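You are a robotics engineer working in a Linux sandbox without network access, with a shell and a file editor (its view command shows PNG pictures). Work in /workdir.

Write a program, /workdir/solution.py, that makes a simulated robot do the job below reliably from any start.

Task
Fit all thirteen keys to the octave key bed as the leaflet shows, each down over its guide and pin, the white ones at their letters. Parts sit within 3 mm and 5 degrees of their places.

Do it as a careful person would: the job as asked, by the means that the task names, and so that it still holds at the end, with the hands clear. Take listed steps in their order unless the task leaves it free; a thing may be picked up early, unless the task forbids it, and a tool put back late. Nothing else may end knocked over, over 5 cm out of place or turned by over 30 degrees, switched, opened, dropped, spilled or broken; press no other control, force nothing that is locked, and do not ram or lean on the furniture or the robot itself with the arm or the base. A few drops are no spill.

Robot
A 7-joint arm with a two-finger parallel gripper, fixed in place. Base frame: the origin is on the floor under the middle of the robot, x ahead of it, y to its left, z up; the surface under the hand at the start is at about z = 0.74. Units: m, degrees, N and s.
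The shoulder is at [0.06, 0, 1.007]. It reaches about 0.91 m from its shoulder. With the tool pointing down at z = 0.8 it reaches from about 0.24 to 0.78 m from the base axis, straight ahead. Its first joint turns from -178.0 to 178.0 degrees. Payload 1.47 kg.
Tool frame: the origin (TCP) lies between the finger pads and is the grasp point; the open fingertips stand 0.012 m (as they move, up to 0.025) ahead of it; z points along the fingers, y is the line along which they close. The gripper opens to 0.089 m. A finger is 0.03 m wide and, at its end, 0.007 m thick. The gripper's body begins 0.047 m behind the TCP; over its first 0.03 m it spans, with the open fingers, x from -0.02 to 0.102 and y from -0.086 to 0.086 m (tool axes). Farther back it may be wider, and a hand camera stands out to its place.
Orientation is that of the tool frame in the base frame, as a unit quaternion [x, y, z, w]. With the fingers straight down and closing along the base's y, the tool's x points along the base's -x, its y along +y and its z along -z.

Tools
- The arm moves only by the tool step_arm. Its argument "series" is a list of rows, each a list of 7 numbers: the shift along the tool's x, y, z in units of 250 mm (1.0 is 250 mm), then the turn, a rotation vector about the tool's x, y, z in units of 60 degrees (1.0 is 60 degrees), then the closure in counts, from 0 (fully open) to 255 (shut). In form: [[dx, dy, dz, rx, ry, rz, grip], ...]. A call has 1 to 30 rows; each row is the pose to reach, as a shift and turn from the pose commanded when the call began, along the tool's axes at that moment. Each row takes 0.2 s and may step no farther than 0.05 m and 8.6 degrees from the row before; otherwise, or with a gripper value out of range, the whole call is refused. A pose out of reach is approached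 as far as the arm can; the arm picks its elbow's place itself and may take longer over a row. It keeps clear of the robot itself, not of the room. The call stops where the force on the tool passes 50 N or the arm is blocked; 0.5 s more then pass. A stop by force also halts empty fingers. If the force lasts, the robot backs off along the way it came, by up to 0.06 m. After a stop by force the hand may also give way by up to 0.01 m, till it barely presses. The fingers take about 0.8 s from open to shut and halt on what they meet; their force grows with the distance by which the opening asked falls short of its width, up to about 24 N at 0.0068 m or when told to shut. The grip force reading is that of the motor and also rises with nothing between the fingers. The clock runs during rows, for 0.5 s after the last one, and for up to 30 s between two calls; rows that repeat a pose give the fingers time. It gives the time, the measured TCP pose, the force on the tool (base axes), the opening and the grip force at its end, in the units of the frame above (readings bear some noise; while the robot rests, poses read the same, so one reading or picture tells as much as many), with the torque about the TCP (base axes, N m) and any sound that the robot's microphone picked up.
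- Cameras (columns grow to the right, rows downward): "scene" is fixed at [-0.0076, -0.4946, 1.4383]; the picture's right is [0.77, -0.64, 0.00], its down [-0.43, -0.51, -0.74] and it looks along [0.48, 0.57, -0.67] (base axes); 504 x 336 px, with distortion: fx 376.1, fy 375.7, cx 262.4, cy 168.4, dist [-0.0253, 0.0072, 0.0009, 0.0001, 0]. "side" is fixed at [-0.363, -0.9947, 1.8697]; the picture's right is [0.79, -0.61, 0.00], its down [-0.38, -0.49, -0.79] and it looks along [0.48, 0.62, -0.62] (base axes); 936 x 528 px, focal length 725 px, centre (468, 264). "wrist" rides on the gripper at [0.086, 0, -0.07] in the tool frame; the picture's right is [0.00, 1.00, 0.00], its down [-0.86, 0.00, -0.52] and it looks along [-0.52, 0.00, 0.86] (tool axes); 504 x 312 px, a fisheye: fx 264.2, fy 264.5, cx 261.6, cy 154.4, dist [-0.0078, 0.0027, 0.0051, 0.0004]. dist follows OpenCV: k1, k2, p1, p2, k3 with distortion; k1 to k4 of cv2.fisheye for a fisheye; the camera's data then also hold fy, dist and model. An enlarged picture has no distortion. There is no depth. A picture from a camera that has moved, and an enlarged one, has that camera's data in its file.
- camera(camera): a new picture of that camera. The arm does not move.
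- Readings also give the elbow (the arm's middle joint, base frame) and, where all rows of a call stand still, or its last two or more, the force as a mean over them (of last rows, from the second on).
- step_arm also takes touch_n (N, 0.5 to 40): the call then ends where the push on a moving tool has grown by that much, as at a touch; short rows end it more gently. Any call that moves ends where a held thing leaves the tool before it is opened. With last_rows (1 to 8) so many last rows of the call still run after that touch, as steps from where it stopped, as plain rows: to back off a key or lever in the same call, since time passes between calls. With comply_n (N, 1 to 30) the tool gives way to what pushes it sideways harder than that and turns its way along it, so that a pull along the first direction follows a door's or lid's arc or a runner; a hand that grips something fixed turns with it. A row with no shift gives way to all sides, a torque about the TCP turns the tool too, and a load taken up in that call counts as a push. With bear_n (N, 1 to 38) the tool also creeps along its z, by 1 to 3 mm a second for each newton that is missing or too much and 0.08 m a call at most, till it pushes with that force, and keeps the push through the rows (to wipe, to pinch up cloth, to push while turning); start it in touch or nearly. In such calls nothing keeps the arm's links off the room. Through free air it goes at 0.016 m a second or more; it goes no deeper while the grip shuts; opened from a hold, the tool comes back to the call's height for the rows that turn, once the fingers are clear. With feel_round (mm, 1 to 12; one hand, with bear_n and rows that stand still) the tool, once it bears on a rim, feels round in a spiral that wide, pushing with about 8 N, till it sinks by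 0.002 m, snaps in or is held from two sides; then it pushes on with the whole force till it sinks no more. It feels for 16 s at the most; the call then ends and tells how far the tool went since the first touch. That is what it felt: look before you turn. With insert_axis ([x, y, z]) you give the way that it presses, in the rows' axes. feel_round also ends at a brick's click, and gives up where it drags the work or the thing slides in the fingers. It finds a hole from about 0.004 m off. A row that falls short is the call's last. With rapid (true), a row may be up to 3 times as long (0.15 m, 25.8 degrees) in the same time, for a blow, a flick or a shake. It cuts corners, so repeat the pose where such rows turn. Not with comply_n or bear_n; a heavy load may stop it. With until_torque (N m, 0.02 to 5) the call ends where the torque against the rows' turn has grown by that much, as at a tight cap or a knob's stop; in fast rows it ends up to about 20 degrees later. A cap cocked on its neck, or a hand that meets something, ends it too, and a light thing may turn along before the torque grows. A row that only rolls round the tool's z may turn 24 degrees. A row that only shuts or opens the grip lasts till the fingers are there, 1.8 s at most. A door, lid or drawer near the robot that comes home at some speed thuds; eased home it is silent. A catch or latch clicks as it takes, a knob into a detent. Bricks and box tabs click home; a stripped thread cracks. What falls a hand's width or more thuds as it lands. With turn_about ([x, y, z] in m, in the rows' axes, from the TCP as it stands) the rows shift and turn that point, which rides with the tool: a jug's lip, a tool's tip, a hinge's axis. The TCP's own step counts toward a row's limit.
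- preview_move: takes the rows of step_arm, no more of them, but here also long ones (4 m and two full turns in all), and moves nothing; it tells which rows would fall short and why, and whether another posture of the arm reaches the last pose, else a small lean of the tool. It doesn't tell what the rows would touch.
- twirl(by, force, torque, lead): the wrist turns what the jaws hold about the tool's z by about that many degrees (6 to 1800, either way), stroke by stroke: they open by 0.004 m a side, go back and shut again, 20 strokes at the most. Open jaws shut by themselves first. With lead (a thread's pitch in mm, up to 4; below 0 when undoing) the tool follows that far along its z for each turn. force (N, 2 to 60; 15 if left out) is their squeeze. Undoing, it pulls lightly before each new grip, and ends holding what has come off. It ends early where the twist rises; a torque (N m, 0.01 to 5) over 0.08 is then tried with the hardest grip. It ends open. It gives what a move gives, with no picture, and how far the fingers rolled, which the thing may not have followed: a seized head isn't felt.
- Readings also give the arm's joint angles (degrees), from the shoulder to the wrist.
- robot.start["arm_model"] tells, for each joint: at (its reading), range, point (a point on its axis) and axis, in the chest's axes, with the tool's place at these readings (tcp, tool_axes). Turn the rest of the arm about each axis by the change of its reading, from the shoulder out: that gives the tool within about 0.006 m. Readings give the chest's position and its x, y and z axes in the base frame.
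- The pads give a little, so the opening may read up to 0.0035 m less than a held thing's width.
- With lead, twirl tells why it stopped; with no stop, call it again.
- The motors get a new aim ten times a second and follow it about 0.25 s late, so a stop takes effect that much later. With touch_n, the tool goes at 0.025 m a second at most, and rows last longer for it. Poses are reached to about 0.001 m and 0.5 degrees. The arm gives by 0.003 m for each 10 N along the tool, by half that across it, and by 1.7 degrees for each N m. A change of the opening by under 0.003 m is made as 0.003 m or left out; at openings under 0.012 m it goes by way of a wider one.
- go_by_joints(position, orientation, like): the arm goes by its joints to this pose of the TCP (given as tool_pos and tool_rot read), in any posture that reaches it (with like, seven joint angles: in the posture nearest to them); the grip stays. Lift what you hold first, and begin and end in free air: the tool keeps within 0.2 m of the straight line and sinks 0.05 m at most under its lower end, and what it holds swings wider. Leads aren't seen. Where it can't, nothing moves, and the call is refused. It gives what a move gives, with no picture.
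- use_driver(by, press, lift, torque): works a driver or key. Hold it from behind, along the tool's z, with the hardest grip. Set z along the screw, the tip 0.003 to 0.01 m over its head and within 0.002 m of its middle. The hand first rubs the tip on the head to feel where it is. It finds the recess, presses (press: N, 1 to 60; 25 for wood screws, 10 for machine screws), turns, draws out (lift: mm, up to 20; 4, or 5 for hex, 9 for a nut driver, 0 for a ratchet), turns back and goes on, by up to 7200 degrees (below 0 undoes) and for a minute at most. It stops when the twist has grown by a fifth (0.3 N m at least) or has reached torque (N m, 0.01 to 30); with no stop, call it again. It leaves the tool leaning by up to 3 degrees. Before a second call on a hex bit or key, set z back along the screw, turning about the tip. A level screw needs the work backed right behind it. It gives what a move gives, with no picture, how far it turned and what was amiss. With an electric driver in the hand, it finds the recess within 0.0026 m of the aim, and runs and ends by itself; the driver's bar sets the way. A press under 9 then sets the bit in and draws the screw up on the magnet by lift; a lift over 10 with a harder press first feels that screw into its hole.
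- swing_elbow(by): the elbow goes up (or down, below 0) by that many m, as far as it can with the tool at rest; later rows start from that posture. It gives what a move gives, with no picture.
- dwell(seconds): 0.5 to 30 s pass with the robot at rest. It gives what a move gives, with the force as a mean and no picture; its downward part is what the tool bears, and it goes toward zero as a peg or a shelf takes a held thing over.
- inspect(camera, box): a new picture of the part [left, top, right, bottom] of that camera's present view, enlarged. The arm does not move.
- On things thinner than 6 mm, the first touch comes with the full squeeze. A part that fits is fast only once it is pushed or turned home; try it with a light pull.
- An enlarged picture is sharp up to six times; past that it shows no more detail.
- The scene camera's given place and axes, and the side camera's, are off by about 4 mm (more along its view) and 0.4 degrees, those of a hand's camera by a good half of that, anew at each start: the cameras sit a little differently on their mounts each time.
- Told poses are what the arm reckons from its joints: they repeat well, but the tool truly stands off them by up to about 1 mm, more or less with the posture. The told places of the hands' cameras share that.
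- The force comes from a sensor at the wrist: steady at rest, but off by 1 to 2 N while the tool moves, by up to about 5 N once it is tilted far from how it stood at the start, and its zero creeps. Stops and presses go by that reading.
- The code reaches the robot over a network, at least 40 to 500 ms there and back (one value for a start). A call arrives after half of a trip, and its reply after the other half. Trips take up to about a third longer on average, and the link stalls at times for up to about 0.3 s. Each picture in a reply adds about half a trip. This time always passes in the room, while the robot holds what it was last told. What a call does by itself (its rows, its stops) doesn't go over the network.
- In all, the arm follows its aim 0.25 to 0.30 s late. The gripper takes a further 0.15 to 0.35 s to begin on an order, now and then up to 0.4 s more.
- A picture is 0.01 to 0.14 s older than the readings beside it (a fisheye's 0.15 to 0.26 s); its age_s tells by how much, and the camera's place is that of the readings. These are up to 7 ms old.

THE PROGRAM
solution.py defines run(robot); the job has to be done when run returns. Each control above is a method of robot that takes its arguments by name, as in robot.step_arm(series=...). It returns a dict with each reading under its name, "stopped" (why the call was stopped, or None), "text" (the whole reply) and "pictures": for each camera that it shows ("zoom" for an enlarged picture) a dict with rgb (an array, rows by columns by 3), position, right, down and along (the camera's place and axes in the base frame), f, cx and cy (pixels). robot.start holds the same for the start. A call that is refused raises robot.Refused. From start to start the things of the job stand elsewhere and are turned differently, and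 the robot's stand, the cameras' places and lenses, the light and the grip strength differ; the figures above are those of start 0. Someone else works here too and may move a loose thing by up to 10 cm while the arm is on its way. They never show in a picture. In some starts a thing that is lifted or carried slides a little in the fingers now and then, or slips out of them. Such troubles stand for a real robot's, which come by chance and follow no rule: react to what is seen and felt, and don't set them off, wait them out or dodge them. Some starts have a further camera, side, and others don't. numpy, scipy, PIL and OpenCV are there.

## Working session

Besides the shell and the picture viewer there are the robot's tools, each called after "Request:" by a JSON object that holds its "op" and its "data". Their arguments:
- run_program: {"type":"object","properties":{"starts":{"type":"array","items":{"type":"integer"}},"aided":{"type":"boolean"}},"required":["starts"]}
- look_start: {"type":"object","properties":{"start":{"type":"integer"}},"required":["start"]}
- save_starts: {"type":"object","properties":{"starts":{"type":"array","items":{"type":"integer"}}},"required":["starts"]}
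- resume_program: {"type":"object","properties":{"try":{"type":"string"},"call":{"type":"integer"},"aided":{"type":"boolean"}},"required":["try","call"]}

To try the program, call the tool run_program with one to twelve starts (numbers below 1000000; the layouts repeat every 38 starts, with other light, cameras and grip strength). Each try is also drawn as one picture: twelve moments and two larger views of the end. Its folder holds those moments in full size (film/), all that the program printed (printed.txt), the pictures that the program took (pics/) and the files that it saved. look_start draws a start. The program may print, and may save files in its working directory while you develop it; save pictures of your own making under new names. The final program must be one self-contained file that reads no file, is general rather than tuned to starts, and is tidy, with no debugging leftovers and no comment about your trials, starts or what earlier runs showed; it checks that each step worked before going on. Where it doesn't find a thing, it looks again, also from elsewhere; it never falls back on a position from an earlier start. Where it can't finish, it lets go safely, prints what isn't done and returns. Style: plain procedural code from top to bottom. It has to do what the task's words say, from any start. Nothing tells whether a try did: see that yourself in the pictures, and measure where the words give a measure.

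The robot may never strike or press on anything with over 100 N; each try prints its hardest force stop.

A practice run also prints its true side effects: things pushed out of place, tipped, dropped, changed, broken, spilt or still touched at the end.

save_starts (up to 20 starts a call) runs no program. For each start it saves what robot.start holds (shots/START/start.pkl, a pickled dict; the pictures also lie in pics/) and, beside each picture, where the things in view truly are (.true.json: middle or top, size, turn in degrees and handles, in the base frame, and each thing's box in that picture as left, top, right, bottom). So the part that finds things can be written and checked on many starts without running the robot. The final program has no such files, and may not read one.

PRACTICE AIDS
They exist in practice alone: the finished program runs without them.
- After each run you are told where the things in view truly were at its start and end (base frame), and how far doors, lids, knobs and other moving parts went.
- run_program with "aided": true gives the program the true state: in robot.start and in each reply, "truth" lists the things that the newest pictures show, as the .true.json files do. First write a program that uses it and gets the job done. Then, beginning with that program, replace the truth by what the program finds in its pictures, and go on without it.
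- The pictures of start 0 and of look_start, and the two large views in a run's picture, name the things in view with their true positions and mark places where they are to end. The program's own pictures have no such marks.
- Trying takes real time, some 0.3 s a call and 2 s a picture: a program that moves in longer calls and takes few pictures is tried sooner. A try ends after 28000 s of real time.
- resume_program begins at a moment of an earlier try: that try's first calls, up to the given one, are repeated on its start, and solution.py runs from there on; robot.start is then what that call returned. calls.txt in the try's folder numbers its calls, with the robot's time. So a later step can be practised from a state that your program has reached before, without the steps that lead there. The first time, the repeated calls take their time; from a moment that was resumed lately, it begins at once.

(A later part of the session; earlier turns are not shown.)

View /workdir/runs/012_start5/film.png

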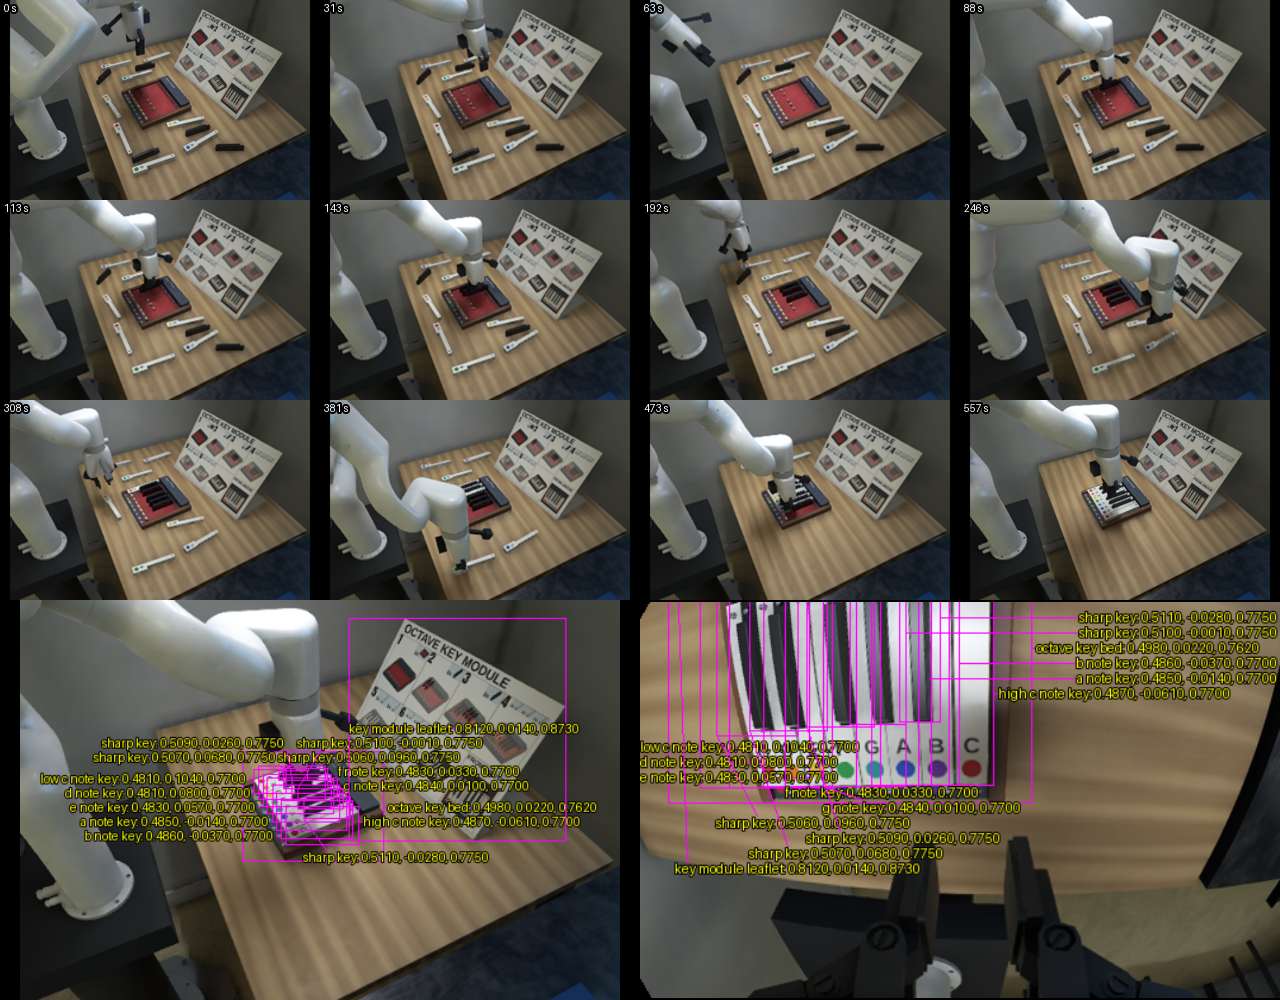

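```bash
cd /workdir; wc -l src/*.py; cat src/p1_models.py
```

```text
   32 src/dbg.py
   65 src/explib.py
   62 src/fitlib.py
  290 src/p1_models.py
  399 src/p2_vision.py
  221 src/p3_arm.py
  107 src/p4_survey.py
  219 src/p5_pick.py
  155 src/p6_place.py
   49 src/p7_run.py
 1599 total
"""Fit thirteen keys to the octave key bed, in the order of its leaflet.

Lengths are in mm and angles in degrees; poses are 4 x 4 matrices. Bed and key frames have
x to the player's right, y from the front to the pins and z up from the underside.
"""
import functools
import itertools

import cv2
import numpy as np
from numpy.linalg import inv, norm
from scipy.optimize import least_squares
from scipy.spatial import Delaunay
from scipy.spatial.transform import Rotation

# ---------------------------------------------------------------- measures

PITCH = 165 / 7
WHITE_X = [(i - 3.5) * PITCH for i in range(8)]
SHARP_X = [-73.07, -44.79, -3.37, 23.57, 50.51]
WHITE_NAMES = ["low C", "D", "E", "F", "G", "A", "B", "high C"]
SHARP_NAMES = ["C sharp", "D sharp", "F sharp", "G sharp", "A sharp"]
TAILS = [(-11.3, 2.7), (-7.3, 7.3), (-2.7, 11.3), (-11.3, 1.65),
         (-8.4, 5.0), (-5.0, 8.4), (-1.65, 11.3), (-11.3, 11.3)]
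DOT_COLOURS = [(.78, .16, .16), (.93, .50, .16), (.93, .80, .20), (.18, .58, .25),
               (.13, .62, .64), (.16, .28, .75), (.46, .20, .64), (.78, .16, .16)]
KEY_HEIGHT, SHARP_HEIGHT = 19.6, 31.0
FELT_Z, GUIDE_Z, PIN_Z, PIN_Y = 19.8, 34.3, 44.5, 52.03
LEAFLET_LEAN = 62.0

SHOULDER = np.array([60.0, 0.0, 1007.0])
ARM_SPAN, UPPER_ARM, WRIST_BACK, WRIST_SIDE = 649.0, 298.0, 246.8, 76.0
FULL_OPENING = 88.8

world = {}


class Trouble(Exception):
    """A step that did not work."""


# ---------------------------------------------------------------- poses and solids

def shift(x=0.0, y=0.0, z=0.0):
    pose = np.eye(4)
    pose[:3, 3] = x, y, z
    return pose


def twist(six):
    pose = shift(*six[:3])
    pose[:3, :3] = Rotation.from_rotvec(six[3:], degrees=True).as_matrix()
    return pose


def untwist(pose):
    return np.r_[pose[:3, 3], Rotation.from_matrix(pose[:3, :3]).as_rotvec(degrees=True)]


def turn(axis, angle):
    return twist(np.r_[0, 0, 0, np.eye(3)["xyz".index(axis)] * angle])


def apply(pose, points):
    return np.asarray(points, float) @ pose[:3, :3].T + pose[:3, 3]


def heading(vector):
    return np.degrees(np.arctan2(vector[1], vector[0]))


def wrap(angle):
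    return (angle + 180) % 360 - 180


def on_table(x, y, yaw):
    return shift(x, y, world["table"]) @ turn("z", yaw)


def grid(*axes):
    return np.stack(np.meshgrid(*axes, indexing="ij"), -1).reshape(-1, len(axes)).astype(float)


def spread(limit, step):
    count = int(round(limit / step))
    return np.arange(-count, count + 1) * step


def box(x0, x1, y0, y1, z0, z1):
    """A convex solid is six planes (a, b, c, d), with a x + b y + c z + d below 0 inside."""
    return np.array([[-1, 0, 0, x0], [1, 0, 0, -x1], [0, -1, 0, y0],
                     [0, 1, 0, -y1], [0, 0, -1, z0], [0, 0, 1, -z1]], float)


def plane(normal, point):
    normal = np.array(normal) / norm(normal)
    return np.r_[normal, -normal @ point]


def placed_at(pose, solids):
    return np.reshape(solids, (-1, 6, 4)) @ inv(pose)


def joined(groups):
    return np.concatenate([np.zeros((0, 6, 4))] + list(groups))


def gap(points, solids):
    """For each point, a lower bound of its distance from the solids."""
    if not len(solids):
        return np.full(len(points), 1e3)
    planes = solids.transpose(1, 0, 2).reshape(-1, 4)
    heights = planes[:, :3] @ points.T + planes[:, 3:]
    return heights.reshape(6, len(solids), -1).max(0).min(0)


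def blocked(points, eye, solids, skin=0.2):
    """For each point, whether the line from it to the eye passes through a solid."""
    if not len(solids):
        return np.zeros(len(points), bool)
    planes = solids.transpose(1, 0, 2).reshape(-1, 4)
    here = (planes[:, :3] @ points.T + planes[:, 3:] + skin).reshape(6, len(solids), -1)
    there = (planes[:, :3] @ eye + planes[:, 3] + skin).reshape(6, len(solids), 1)
    cross = here / (here - there + 1e-9)
    enter = np.where(here > 0, np.where(there > 0, 2.0, cross), 0.0).max(0)
    leave = np.where(there > 0, np.where(here > 0, -1.0, cross), 1.0).min(0)
    return (enter < leave).any(0)


def shell(x0, x1, y0, y1, z0, z1, step):
    """Points on the faces of a box."""
    limits = np.array([[x0, x1], [y0, y1], [z0, z1]], float)
    points = grid(*[np.linspace(a, b, int(np.ceil(abs(b - a) / step)) + 1) for a, b in limits])
    return points[(np.isclose(points, limits[:, 0]) | np.isclose(points, limits[:, 1])).any(1)]


# ---------------------------------------------------------------- models of the things

def segment(start, end):
    """Edge samples are rows of a point and the edge's direction there."""
    start, end = np.array(start, float), np.array(end, float)
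    length = norm(end - start)
    if length < 2:
        return np.zeros((0, 6))
    count = int(np.ceil(1.6 * np.sqrt(length)))
    margin = min(0.3, 1.6 / length)
    points = start + np.linspace(margin, 1 - margin, count)[:, None] * (end - start)
    return np.c_[points, np.tile((end - start) / length, (count, 1))]


def outline(corners, z):
    return np.vstack([segment((*a, z), (*b, z)) for a, b in zip(corners, corners[1:] + corners[:1])])


def rectangle(x0, x1, y0, y1, z):
    return outline([(x0, y0), (x1, y0), (x1, y1), (x0, y1)], z)


def ring(x, y, z, radius, count):
    angles = np.arange(count) * 2 * np.pi / count
    cos, sin = np.cos(angles), np.sin(angles)
    return np.c_[x + radius * cos, y + radius * sin, z + 0 * cos, -sin, cos, 0 * cos]


def white_model(index):
    left, right = TAILS[index]
    top, hole = KEY_HEIGHT, ((left + right) / 2, 66.05)
    corners = [(-11.3, -75), (11.3, -75), (11.3, -27), (right, -27),
               (right, 75), (left, 75), (left, -27), (-11.3, -27)]
    posts = [(-11.3, -75), (11.3, -75), (left, 75), (right, 75)]
    edges = [outline(corners, 0), outline(corners, top), ring(0, -62.1, top, 6.95, 20),
             ring(*hole, top, 2.45, 10), ring(*hole, 0, 2.45, 10), rectangle(-9.3, 9.3, -73, -29, 0)]
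    edges += [segment((*p, 0), (*p, top)) for p in posts]
    return {"name": WHITE_NAMES[index], "white": index, "edges": np.vstack(edges), "outer_only": None,
            "solids": np.array([box(-11.3, 11.3, -75, -27, 0, top), box(left, right, -30, 75, 0, top)]),
            "skin": np.vstack([shell(-11.3, 11.3, -75, -27, 0, top, 12), shell(left, right, -27, 75, 0, top, 12)]),
            "corners": grid((-11.3, 11.3), (-75, 75), (0, top)),
            "hole": np.r_[hole, 0], "pocket": np.array([0, -67.7, 0]), "half_length": 75.0}


def sharp_model():
    low, top = KEY_HEIGHT, SHARP_HEIGHT
    inner = [ring(0, 41.4, low, 2.78, 14), ring(0, 41.4, 0, 2.78, 14),
             rectangle(-5.55, 5.55, 33.1, 50.25, low), rectangle(-4.4, 4.4, -45.3, 32.9, top)]
    outer = [rectangle(-5.7, 5.7, -50.35, 50.35, 0), segment((-5.7, -50.35, low), (5.7, -50.35, low))]
    for side in (-1, 1):
        x = 5.7 * side
        outer += [segment((x, -50.4, low), (x, 33, low))[::2], segment((x, 33, low), (4.5 * side, 33, top))[::2],
                  segment((x, -50.35, 0), (x, -50.35, low))[::2], segment((x, 50.35, 0), (x, 50.35, low))[::2],
                  segment((x, -50.35, low), (4.5 * side, -45.3, top))[::2]]
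    inner, outer = np.vstack(inner), np.vstack(outer)
    crown = box(0, 0, 0, 33, low - 0.6, top)
    crown[:3] = (plane((-11.4, 0, 1.15), (-5.75, 0, low)), plane((11.4, 0, 1.15), (5.75, 0, low)),
                 plane((0, -11.4, 5.1), (0, -50.4, low)))
    return {"name": "sharp", "white": None, "edges": np.vstack([inner, outer]),
            "outer_only": np.r_[np.zeros(len(inner), bool), np.ones(len(outer), bool)],
            "solids": np.array([box(-5.75, 5.75, -50.4, 50.4, 0, low), crown]),
            "skin": shell(-5.75, 5.75, -50.4, 50.4, 0, top, 12),
            "corners": grid((-5.75, 5.75), (-50.4, 50.4), (0, top)),
            "hole": np.array([0, 41.4, 0]), "pocket": np.array([0, -43.2, 0]), "half_length": 50.4}


def bed_model():
    edges = [rectangle(-94.8, 94.8, 68.5, 110, 42)]
    solids = [box(-109.6, 109.6, -111.5, 110, 0, FELT_Z), box(-96.5, 96.5, -111.5, -91.4, 0, 24),
              box(-94.8, 94.8, 68.5, 110, 0, 42)]
    edges += [segment((-94, y, 24), (94, y, 24)) for y in (-111.5, -91.4)]
    for x0, x1 in ((-109.6, -96.6), (96.6, 109.6)):
        edges.append(rectangle(x0, x1, -112.2, 110.3, 28.4))
        solids.append(box(x0, x1, -112.2, 110.3, 0, 28.4))
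    for x in WHITE_X:
        edges += [ring(x - 5.03, -101.75, 24.05, 4.08, 12),
                  rectangle(x - 8.3, x + 8.3, -85.75, -77.6, GUIDE_Z)[::2]]
        solids.append(box(x - 8.3, x + 8.3, -85.75, -77.6, 0, GUIDE_Z))
    for x in SHARP_X:
        edges.append(rectangle(x - 2.85, x + 2.85, -36.6, -28.6, GUIDE_Z)[::2])
        solids.append(box(x - 2.85, x + 2.85, -36.6, -28.6, 0, GUIDE_Z))
    edges += [ring(29.93 + 6 * i, 77.16 + 6 * j, 42.05, 1.55, 4) for i in range(0, 10, 3) for j in range(0, 5, 2)]
    return {"edges": np.vstack(edges), "outer_only": None, "solids": np.array(solids),
            "pins": box(-89, 85, PIN_Y - 2, PIN_Y + 2, 0, PIN_Z),
            "corners": grid((-110, 110), (-112, 112), (20, 42))}


def leaflet_model():
    """The leaflet's frame lies in the middle of its foot line, with y towards its back."""
    board = turn("x", LEAFLET_LEAN)
    edges = np.vstack([rectangle(-210, 210, 3, 300, 0), rectangle(107, 196, 18, 112, 0),
                       segment((-203, 142, 0), (203, 142, 0))]
                      + [segment((u, 10, 0), (u, 270, 0)) for u in (-101.5, 0, 101.5)])
    wedge = box(-210, 210, 0, 195, 0, 266)
    wedge[2] = plane(board[:3, 2], (0, 0, 0))
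    cells = grid((-146, -47, 53, 152), (66, 198), (0,))
    dark = grid((-22, 22), (-14, 14), (0,))
    light = np.array([(-42, 26, 0), (42, -24, 0), (-5, 43, 0), (28, 36, 0), (-28, -36, 0), (10, -44, 0)])
    return {"edges": np.c_[apply(board, edges[:, :3]), edges[:, 3:] @ board[:3, :3].T],
            "outer_only": None, "solids": wedge[None],
            "spots": apply(board, (cells[:, None] + np.vstack([dark, light])).reshape(-1, 3))}


WHITES = [white_model(i) for i in range(8)]
SHARP, BED, LEAFLET = sharp_model(), bed_model(), leaflet_model()
SEATS = [{"name": name, "model": SHARP, "pose": shift(x, PIN_Y - SHARP["hole"][1], FELT_Z)}
         for name, x in zip(SHARP_NAMES, SHARP_X)]
SEATS += [{"name": model["name"], "model": model, "pose": shift(x, PIN_Y - model["hole"][1], FELT_Z)}
          for model, x in zip(WHITES, WHITE_X)]


def tip_depth(opening):
    """How far the fingertips stand ahead of the TCP."""
    return float(np.interp(opening, (0, 12, 23, 30, 37, 54, 72, 89), (24.5, 25.2, 25.3, 25.1, 24.5, 22.2, 18.2, 12.3)))


def finger_boxes(opening):
    tip, inner = tip_depth(opening), opening / 2
    half = [(-16, 16, inner, inner + 7, tip - 12, tip), (-16, 16, inner, inner + 13, tip - 38, tip - 11),
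            (-14, 14, inner, inner + 20, tip - 54, tip - 36), (-8, 8, inner, inner + 36, tip - 64, tip - 46),
            (-8, 8, inner, inner + 49 - opening / 13, tip - 92, tip - 58)]
    return half + [(x0, x1, -y1, -y0, z0, z1) for x0, x1, y0, y1, z0, z1 in half]


BODY_POINTS = np.vstack([shell(*limits, 18) for limits in (
    (-27, 27, -52, 52, -90, -42), (-37, 37, -52, 52, -180, -90), (-58, -33, -18, 18, -124, -82),
    (76, 110, -17, 17, -100, -64), (36, 84, -12, 12, -130, -92), (-38, 38, -38, 38, -290, -180))])


@functools.lru_cache(maxsize=None)
def hand_points_at(opening):
    fingers = [shell(*limits, 5 if limits[5] > -5 else 12) for limits in finger_boxes(opening)]
    return np.vstack(fingers + [BODY_POINTS])


def hand_points(opening):
    return hand_points_at(round(2 * opening) / 2)


def things(without=None, thin=False):
    """The solids on the table, but for one thing; with thin, the row of pins counts as one."""
    groups = [placed_at(key["pose"], key["model"]["solids"]) for key in world["loose"] if key is not without]
    if world["bed"] is not None:
        groups += [placed_at(world["bed"] @ seat["pose"], seat["model"]["solids"])
                   for seat in world["fitted"] if seat is not without]
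        if without is not BED:
            groups.append(placed_at(world["bed"], BED["solids"]))
        if thin:
            groups.append(placed_at(world["bed"], BED["pins"]))
    if world["leaflet"] is not None and without is not LEAFLET:
        groups.append(placed_at(world["leaflet"], LEAFLET["solids"]))
    return joined(groups)
```

```bash
cd /workdir; cat src/p2_vision.py
```

```text
# ---------------------------------------------------------------- pictures

def told_pose(picture):
    left, _, right = np.linalg.svd(np.array([picture["right"], picture["down"], picture["along"]]).T)
    pose = shift(*np.array(picture["position"]) * 1000)
    pose[:3, :3] = left @ right
    return pose


def make_view(picture, on_hand=True):
    """A picture with its camera's pose and the parts of the hand that stand in its way."""
    view = {"lens": picture, "rgb": np.asarray(picture["rgb"], np.float32), "told": told_pose(picture)}
    view["camera"], view["hand"], view["held"], view["slopes"] = view["told"], joined([]), joined([]), {}
    view["log"] = np.log(view["rgb"] + 15)
    view["smooth"] = np.sqrt(cv2.GaussianBlur(view["rgb"], (0, 0), 0.6) + 25)
    if on_hand:
        view["camera"] = view["told"] @ world["eye"]
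        view["tool"] = view["told"] @ inv(world["mount"])
        view["hand"] = finger_solids(view["tool"], opening_now())
        if world["held"]:
            view["held"] = placed_at(view["tool"] @ world["held"]["pose"], world["held"]["model"]["solids"])
    return view


def finger_solids(tool, opening):
    return placed_at(tool, [box(*limits) - [0, 0, 0, 1.2] for limits in finger_boxes(opening)])


def opening_now():
    return world["reading"]["opening"] * 1000


def project(lens, points):
    """Pixels of points given in the camera's frame."""
    x, y, z = points[..., 0], points[..., 1], points[..., 2]
    k = lens.get("dist")
    if lens.get("model") == "fisheye":
        off = np.hypot(x, y) + 1e-9
        angle = np.arctan2(off, z)
        square = angle * angle
        scale = angle * (1 + square * (k[0] + square * (k[1] + square * (k[2] + square * k[3])))) / off
        x, y = x * scale, y * scale
    else:
        x, y = x / np.maximum(z, 1), y / np.maximum(z, 1)
        if k is not None:
            square = np.minimum(x * x + y * y, 2)
            scale = 1 + square * (k[0] + square * (k[1] + square * k[4]))
            x, y = (x * scale + 2 * k[2] * x * y + k[3] * (square + 2 * x * x),
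                    y * scale + 2 * k[3] * x * y + k[2] * (square + 2 * y * y))
    return np.stack([lens["f"] * x + lens["cx"], lens.get("fy", lens["f"]) * y + lens["cy"]], -1)


def pixels(view, points):
    return project(view["lens"], apply(inv(view["camera"]), points))


def in_frame(lens, spots, margin=3):
    rows, columns = np.shape(lens["rgb"])[:2]
    return ((spots > margin) & (spots < (columns - 1 - margin, rows - 1 - margin))).all(-1)


def sample(image, spots, how=cv2.INTER_LINEAR):
    """The image's values at a 2-d array of pixels."""
    spots = spots.astype(np.float32)
    return np.concatenate([cv2.remap(image, part[..., 0], part[..., 1], how, borderMode=cv2.BORDER_REPLICATE)
                           for part in np.array_split(spots, len(spots) // 30000 + 1)])


def colours(view, points):
    return sample(view["rgb"], pixels(view, points)[None])[0]


def top_view(view, centre, half, height, step):
    """The picture laid flat on a level plane: (log colours, where they are valid, the points)."""
    offsets = spread(half, step)
    points = grid(centre[0] + offsets, centre[1] + offsets, (world["table"] + height,))
    spots = pixels(view, points).reshape(len(offsets), len(offsets), 2)
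    points = points.reshape(len(offsets), len(offsets), 3)
    coarse = points[::4, ::4]
    hidden = blocked(coarse.reshape(-1, 3), view["camera"][:3, 3], view["hand"], -1).reshape(coarse.shape[:2])
    hidden = hidden.repeat(4, 0).repeat(4, 1)[:len(offsets), :len(offsets)]
    return sample(view["log"], spots), in_frame(view["lens"], spots, 1) & ~hidden, points


# ---------------------------------------------------------------- fitting a model to edges

def seen_edges(view, model, pose, solids):
    """The model's visible edge samples: points, pixels, unit normals, and pixels per twist of the pose."""
    to_camera = inv(view["camera"]) @ pose
    eye = inv(to_camera)[:3, 3]
    points, along = model["edges"][:, :3], model["edges"][:, 3:]
    keep = in_frame(view["lens"], project(view["lens"], apply(to_camera, points)))
    keep &= ~blocked(points, eye, model["solids"])
    if model["outer_only"] is not None:
        sight = points - eye
        aside = np.cross(sight, along)
        aside *= 0.2 / norm(aside, axis=1, keepdims=True)
        sides = [blocked(points + sight + sign * aside, eye, model["solids"], 0) for sign in (-1, 1)]
        keep &= ~model["outer_only"] | (sides[0] != sides[1])
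    keep[keep] = ~blocked(apply(pose, points[keep]), view["camera"][:3, 3], joined([solids, view["hand"]]))
    points, along = points[keep], along[keep]
    spots = project(view["lens"], apply(to_camera, points))
    per_mm = np.stack([project(view["lens"], apply(to_camera, points + 0.01 * axis)) - spots
                       for axis in np.eye(3)], -1) / 0.01
    tangent = (per_mm @ along[:, :, None])[..., 0]
    normal = tangent[:, ::-1] * (-1, 1) / (norm(tangent, axis=1, keepdims=True) + 1e-9)
    per_degree = np.radians(np.cross(points[:, None], per_mm))
    return points, spots, normal, np.concatenate([per_mm, per_degree], -1)


def pixels_per_mm(motion):
    return np.median(norm(motion[:, :, :3], axis=(1, 2))) / np.sqrt(2)


def slopes(view, blur):
    """The colour structure tensor of the picture, scaled so that a step reads as its height squared."""
    if blur not in view["slopes"]:
        image = cv2.GaussianBlur(view["log"], (0, 0), blur) * (blur + 0.5) * 2.5 / 8
        dx, dy = cv2.Sobel(image, -1, 1, 0), cv2.Sobel(image, -1, 0, 1)
        view["slopes"][blur] = np.stack([(dx * dx).mean(-1), (dx * dy).mean(-1), (dy * dy).mean(-1)], -1)
    return view["slopes"][blur]


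def search(view, model, pose, twists, step, solids):
    """Of the poses pose @ twist, spaced about step mm, the one with most edges under it, and its score."""
    _, spots, normal, motion = seen_edges(view, model, pose, solids)
    if len(spots) < 20:
        return pose, 0.0
    blur = max(0.75, round(2 * pixels_per_mm(motion) * step) / 4)
    moved = spots + (twists @ motion.reshape(-1, 6).T).reshape(len(twists), -1, 2)
    xx, xy, yy = np.moveaxis(sample(slopes(view, blur), moved), -1, 0)
    nx, ny = normal.astype(np.float32).T
    across = np.maximum(xx * nx * nx + 2 * xy * nx * ny + yy * ny * ny, 0)
    strength = np.maximum(np.sqrt(across) - np.sqrt(np.maximum(xx + yy - across, 0)), 0)
    scores = (strength / (strength + 0.3)).mean(1)
    best = int(np.argmax(scores))
    return pose @ twist(twists[best]), float(scores[best])


def nearest_edges(view, spots, normal, reach):
    """For each sample, how many pixels along its normal the picture's edge lies, and a weight for it."""
    steps = spread(reach + 1, 0.25)
    profile = sample(view["smooth"], spots[:, None] + steps[:, None] * normal[:, None], cv2.INTER_CUBIC)
    slope, steps = norm(profile[:, 4:] - profile[:, :-4], axis=-1), steps[2:-2]
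    before, here, after = slope[:, :-2], slope[:, 1:-1], slope[:, 2:]
    peaks = here * (here >= before) * (here > after) * np.exp(-0.5 * (steps[1:-1] / reach) ** 2)
    at = np.arange(len(spots)), np.argmax(peaks, 1)
    offset = steps[1:-1][at[1]] + 0.125 * np.clip(
        (before[at] - after[at]) / (before[at] - 2 * here[at] + after[at] - 1e-9), -1, 1)
    return offset, np.clip((here[at] - 0.15) / 0.6, 0, 1) * (peaks[at] > 0)


def refine(view, model, pose, freedom, solids, reaches=(3, 2, 1.5, 1.25)):
    """Draw the pose onto the picture's edges; freedom is how far each part of its twist may be off.

    Returns the pose, the share of visible samples that lie on an edge, and their number.
    """
    start, stiffness = pose, 1 / np.array(freedom, float) ** 2
    for reach in reaches:
        _, spots, normal, motion = seen_edges(view, model, pose, solids)
        if len(spots) < 20:
            return pose, 0.0, len(spots)
        unit = max(1.0, 0.38 * pixels_per_mm(motion))
        offset, weight = nearest_edges(view, spots, normal, reach * unit)
        offset, rates = offset / unit, (normal[:, None] @ motion)[:, 0] / unit
        gone, change = untwist(inv(start) @ pose), np.zeros(6)
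        for _ in range(4):
            trust = weight / (1 + ((offset - rates @ change) / (0.3 * reach)) ** 2) / 0.6 ** 2
            change = np.linalg.solve(rates.T @ (rates * trust[:, None]) + np.diag(stiffness),
                                     rates.T @ (trust * offset) - stiffness * gone)
        pose = pose @ twist(change)
    support = np.mean((abs(offset - rates @ change) < 0.75) & (weight > 0.15))
    return pose, float(support), len(spots)


def level_twists(across, along, angle, step, radius):
    """Twists in a thing's own x-y plane; one turn step moves a point at that radius by one step."""
    flat = grid(spread(across, step), spread(along, step), spread(angle, np.degrees(step / radius)))
    return np.c_[flat[:, :2], np.zeros((len(flat), 3)), flat[:, 2]]


ON_TABLE = (10, 10, 0.5, 0.1, 0.1, 5)


# ---------------------------------------------------------------- finding the bed, the leaflet and the wall

def rotated(image, angle):
    middle = (len(image) - 1) / 2
    matrix = cv2.getRotationMatrix2D((middle, middle), float(angle), 1)
    return cv2.warpAffine(image, matrix, image.shape[::-1], borderMode=cv2.BORDER_REPLICATE)


def rolled(image, rows, columns):
    return np.roll(image, (-rows, -columns), (0, 1))


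def felt_place(view):
    """The middle of the largest patch of red felt in the picture, or None."""
    image, valid, points = top_view(view, (350, 100), 900, FELT_Z, 4)
    redness = image[..., 0] - image[..., 1] - np.maximum(image[..., 1] - image[..., 2], 0)
    red = cv2.morphologyEx(np.uint8(valid & (redness > 0.42)), cv2.MORPH_OPEN, np.ones((5, 5)))
    count, labels, stats, _ = cv2.connectedComponentsWithStats(red)
    patches = [(stats[i, cv2.CC_STAT_AREA] * 16, points[labels == i].mean(0)) for i in range(1, count)]
    patches = [(area, middle) for area, middle in patches
               if 5000 < area < 45000 and 150 < norm(middle[:2] - SHOULDER[:2]) < 760]
    return max(patches, key=lambda patch: patch[0])[1] if patches else None


def find_bed(view, near, within):
    """The bed's pose, at any turn and within that distance of a point, or None."""
    steps = level_twists(within, within, 0, 4, 110)
    guesses = [search(view, BED, on_table(*near[:2], angle), steps, 4, joined([])) for angle in range(0, 360, 3)]
    best = max(guesses, key=lambda guess: guess[1])[0]
    fits = [fit_bed(view, best @ turn("z", quarter), 8) for quarter in (0, 90, 180, 270)]
    pose, support = max(fits, key=lambda fit: fit[1])
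    log("find bed", [round(f[1], 2) for f in fits])  #DBG
    return pose if support > 0.6 else None


def fit_bed(view, pose, within):
    solids = joined([view["held"]] + [placed_at(pose @ seat["pose"], seat["model"]["solids"])
                                      for seat in world["fitted"]])
    if within > 3:
        pose, _ = search(view, BED, pose, level_twists(within, within, 3, 1.6, 110), 1.6, solids)
    pose, _ = search(view, BED, pose, level_twists(2, 2, 0.8, 0.5, 110), 0.5, solids)
    freedom = (5, 5, world["doubt"], 0.12, 0.12, 2)
    reaches = (4, 3, 2, 1.5, 1.25) if world["doubt"] > 1 else (2, 1.5, 1.25)
    pose, support, count = refine(view, BED, pose, freedom, solids, reaches)
    return pose, support * (count > 80)


def table_frame():
    """A frame at the bed whose x points across the table, away from the robot."""
    bed = world["bed"]
    yaw = heading(bed[:, 0])
    return on_table(*bed[:2, 3], yaw + 90 * round((heading(bed[:3, 3] - SHOULDER) - yaw) / 90))


def find_leaflet(views):
    """The leaflet's pose, from its two rows of four dark pictures on white, or None."""
    frame = table_frame()
    places = grid(np.arange(110, 420, 10), spread(260, 10), (0,))
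    best = (0.0, None)
    for angle in spread(33, 3):
        spots = apply(turn("z", angle - 90), LEAFLET["spots"])
        total, count = np.zeros((len(places), 8)), np.zeros((len(places), 8))
        for view in views:
            at = pixels(view, apply(frame, places[:, None] + spots))
            light = sample(cv2.GaussianBlur(view["log"][..., 1:].mean(-1), (0, 0), 1.2), at).reshape(-1, 8, 10)
            seen = in_frame(view["lens"], at).reshape(-1, 8, 10).all(-1)
            contrast = np.sort(light[..., 4:], -1)[..., 1] - light[..., :4].mean(-1)
            total += seen * np.clip(contrast, -0.3, 0.3)
            count += seen
        score = (total / np.maximum(count, 1)).sum(1)
        if score.max() > best[0]:
            best = score.max(), frame @ shift(*places[np.argmax(score)]) @ turn("z", angle - 90)
    score, pose = best
    log("leaflet score", score)  #DBG
    if score < 0.8:
        return None
    fits = []
    for panel in (-1, 0, 1):
        fitted, votes = pose @ shift(100 * panel), 0.0
        for view in views:
            trial = fitted
            for within, angle, step in ((20, 6, 4), (6, 2, 1.5)):
                twists = level_twists(within, within, angle, step, 200)
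                trial, _ = search(view, LEAFLET, trial, twists, step, joined([]))
            trial, support, count = refine(view, LEAFLET, trial, (5, 5, 0.5, 0.1, 0.1, 1), joined([]))
            log("leaflet fit", panel, support, count, untwist(inv(pose) @ trial))  #DBG
            votes += (support - 0.4) * count
            if support > 0.5 and count > 90:
                fitted = trial
        fits.append((votes, fitted))
    return max(fits, key=lambda fit: fit[0])[1]


def find_wall(views):
    """The wall along the table's left side, where the wood's warm colour ends, as a solid, or None."""
    frame = table_frame()
    along, offsets = np.arange(-150, 260, 8), np.arange(100, 640, 2)
    best = (0.0, None)
    for angle in spread(21, 0.75):
        line = frame @ turn("z", angle)
        points = apply(line, grid(offsets, along, (0,))[:, [1, 0, 2]])
        total, count = np.zeros(len(offsets)), np.zeros(len(offsets))
        for view in views:
            spots = pixels(view, points).reshape(len(offsets), len(along), 2)
            colour, seen = sample(view["log"], spots), in_frame(view["lens"], spots)
            warmth = cv2.blur(colour[..., 0] - colour[..., 2], (1, 3))
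            drop = np.minimum(rolled(warmth, -2, 0), rolled(warmth, -12, 0)) - np.maximum(
                rolled(warmth, 2, 0), rolled(warmth, 25, 0))
            seen &= rolled(seen, -12, 0) & rolled(seen, 25, 0)
            total += (np.tanh(drop / 0.4) * seen).sum(1)
            count += seen.sum(1)
        score = (total / np.maximum(count, len(along)))[12:-25]
        if score.max() > best[0]:
            best = score.max(), line @ shift(0, offsets[12 + np.argmax(score)])
    log("wall score", best[0])  #DBG
    return placed_at(best[1], box(-2000, 2000, 0, 500, -800, 2000)) if best[0] > 0.2 else None


# ---------------------------------------------------------------- finding keys

def bar_guesses(view):
    """Long light and dark bars on the table: (is light, x, y, heading of the bar)."""
    camera = view["camera"]
    height = camera[2, 3] - world["table"]
    lens = view["lens"]
    ray = camera[:3, :3] @ ((lens["rgb"].shape[1] / 2 - lens["cx"]) / lens["f"],
                            (lens["rgb"].shape[0] / 2 - lens["cy"]) / lens["f"], 1)
    centre = camera[:3, 3] - ray * height / min(ray[2], -0.3)
    image, valid, points = top_view(view, centre, min(0.95 * height, 420), 18, 2)
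    found = []
    for light, channel, third in ((True, image[..., 2], 21), (False, -image[..., 0], 13)):
        channel = np.where(valid, channel, np.median(channel[valid])).astype(np.float32)
        scores = []
        for angle in range(0, 180, 4):
            strip = cv2.blur(rotated(channel, -angle), (3, third))
            flanks = [np.min([rolled(strip, 0, s * k) for k in (7, 9, 11)], 0) for s in (-1, 1)]
            ridge = strip - np.maximum(*flanks)
            parts = [rolled(ridge, k * third, 0) for k in (-1, 0, 1)]
            ends = strip - np.maximum(rolled(strip, 2 * third + 6, 0), rolled(strip, -2 * third - 6, 0))
            scores.append(rotated(np.min(parts, 0) + 0.2 * np.mean(parts, 0) + 0.2 * np.clip(ends, -1, 1), angle))
        score, angles = np.max(scores, 0) * valid, np.argmax(scores, 0) * 4
        for _ in range(14):
            at = np.unravel_index(np.argmax(score), score.shape)
            if score[at] < 0.22:
                break
            found.append((light, *points[at][:2], angles[at]))
            local = apply(inv(on_table(*points[at][:2], angles[at])), points)
            score[(abs(local[..., 0]) < 3.2 * third) & (abs(local[..., 1]) < 15)] = 0
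    return found


def dot_colour(view, pose):
    """The colour of a white key's dot, relative to the white beside it."""
    dot = colours(view, apply(pose, grid((-3, 0, 3), (-65, -62, -59), (KEY_HEIGHT,))))
    white = colours(view, apply(pose, grid((-8.3, 8.3), (-71.5, -69.5, -54, -52), (KEY_HEIGHT,))))
    return np.median(dot, 0) / np.maximum(np.median(white, 0), 1)


def dot_misfits(view, pose):
    colour = dot_colour(view, pose)
    units = np.array(DOT_COLOURS) / norm(DOT_COLOURS, axis=1, keepdims=True)
    return norm(units - colour / (norm(colour) + 1e-9), axis=1)


def looks_right(view, model, pose):
    """Whether the colours at a fitted key are those of that key."""
    if model is SHARP:
        inside = colours(view, apply(pose, grid((0,), spread(36, 6), (15,))))
        around = colours(view, apply(pose, np.vstack([grid((-24, 24), spread(36, 9), (15,)),
                                                      grid((0,), (-70, 70), (15,))])))
        (red, _, blue), (wood_red, _, wood_blue) = np.median(inside, 0) + 5, np.median(around, 0) + 5
        return red < 0.85 * wood_red or (red < 1.25 * wood_red and red / blue < 0.8 * wood_red / wood_blue)
    misfits = dot_misfits(view, pose)
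    return misfits[model["white"]] < min(misfits.min() + 1e-6, 0.25)


def fit_key(view, model, pose, within, solids, both_ends=True):
    """Fit a key that stands on the table near that pose: (pose, score)."""
    if within > 4:
        pose, _ = search(view, model, pose, level_twists(min(within, 9), within, 5, 1.8, 60), 1.8, solids)
    pose, _ = search(view, model, pose, level_twists(2.4, 2.4, 1.8, 0.6, 60), 0.6, solids)
    pose, support, count = refine(view, model, pose, ON_TABLE, solids, (2, 1.5, 1.25))
    ends = apply(pose, [(0, s * model["half_length"], 15) for s in (-1, 1)])
    whole = in_frame(view["lens"], pixels(view, ends)).all() and not blocked(
        ends, view["camera"][:3, 3], view["hand"]).any()
    return pose, support * (whole or not both_ends) * looks_right(view, model, pose)


def keys_in(view):
    """The keys that stand upright on the table in this picture."""
    fixed = joined([placed_at(world[name], model["solids"])
                    for name, model in (("bed", BED), ("leaflet", LEAFLET)) if world[name] is not None])
    found = []
    for light, x, y, angle in bar_guesses(view):
        middle = np.array([[x, y, world["table"] + 18]])
        if gap(middle, fixed)[0] < 2 or blocked(middle, view["camera"][:3, 3], fixed)[0]:
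            continue
        fits = []
        for yaw in (angle - 90, angle + 90):
            pose, models = on_table(x, y, yaw), [SHARP]
            if light:
                rough = [search(view, WHITES[i], pose @ shift(-WHITES[i]["hole"][0]),
                                level_twists(4, 16, 4, 2, 60), 2, fixed) for i in (0, 1, 2, 7)]
                pose = max(rough, key=lambda fit: fit[1])[0]
                misfits = dot_misfits(view, pose)
                models = [model for model, misfit in zip(WHITES, misfits) if misfit < min(misfits.min() + 0.04, 0.3)]
            fits += [(model, *fit_key(view, model, pose, 5 if light else 14, fixed)) for model in models]
        log("bar", light, x, y, angle, [(f[0]["name"], round(f[2], 2)) for f in fits], level=2)  #DBG
        if fits:
            model, pose, score = max(fits, key=lambda fit: fit[2])
            if score > 0.6 and gap(apply(pose, model["skin"]), fixed).min() > -1.5:
                found.append({"model": model, "pose": pose, "score": score})
    return found
```

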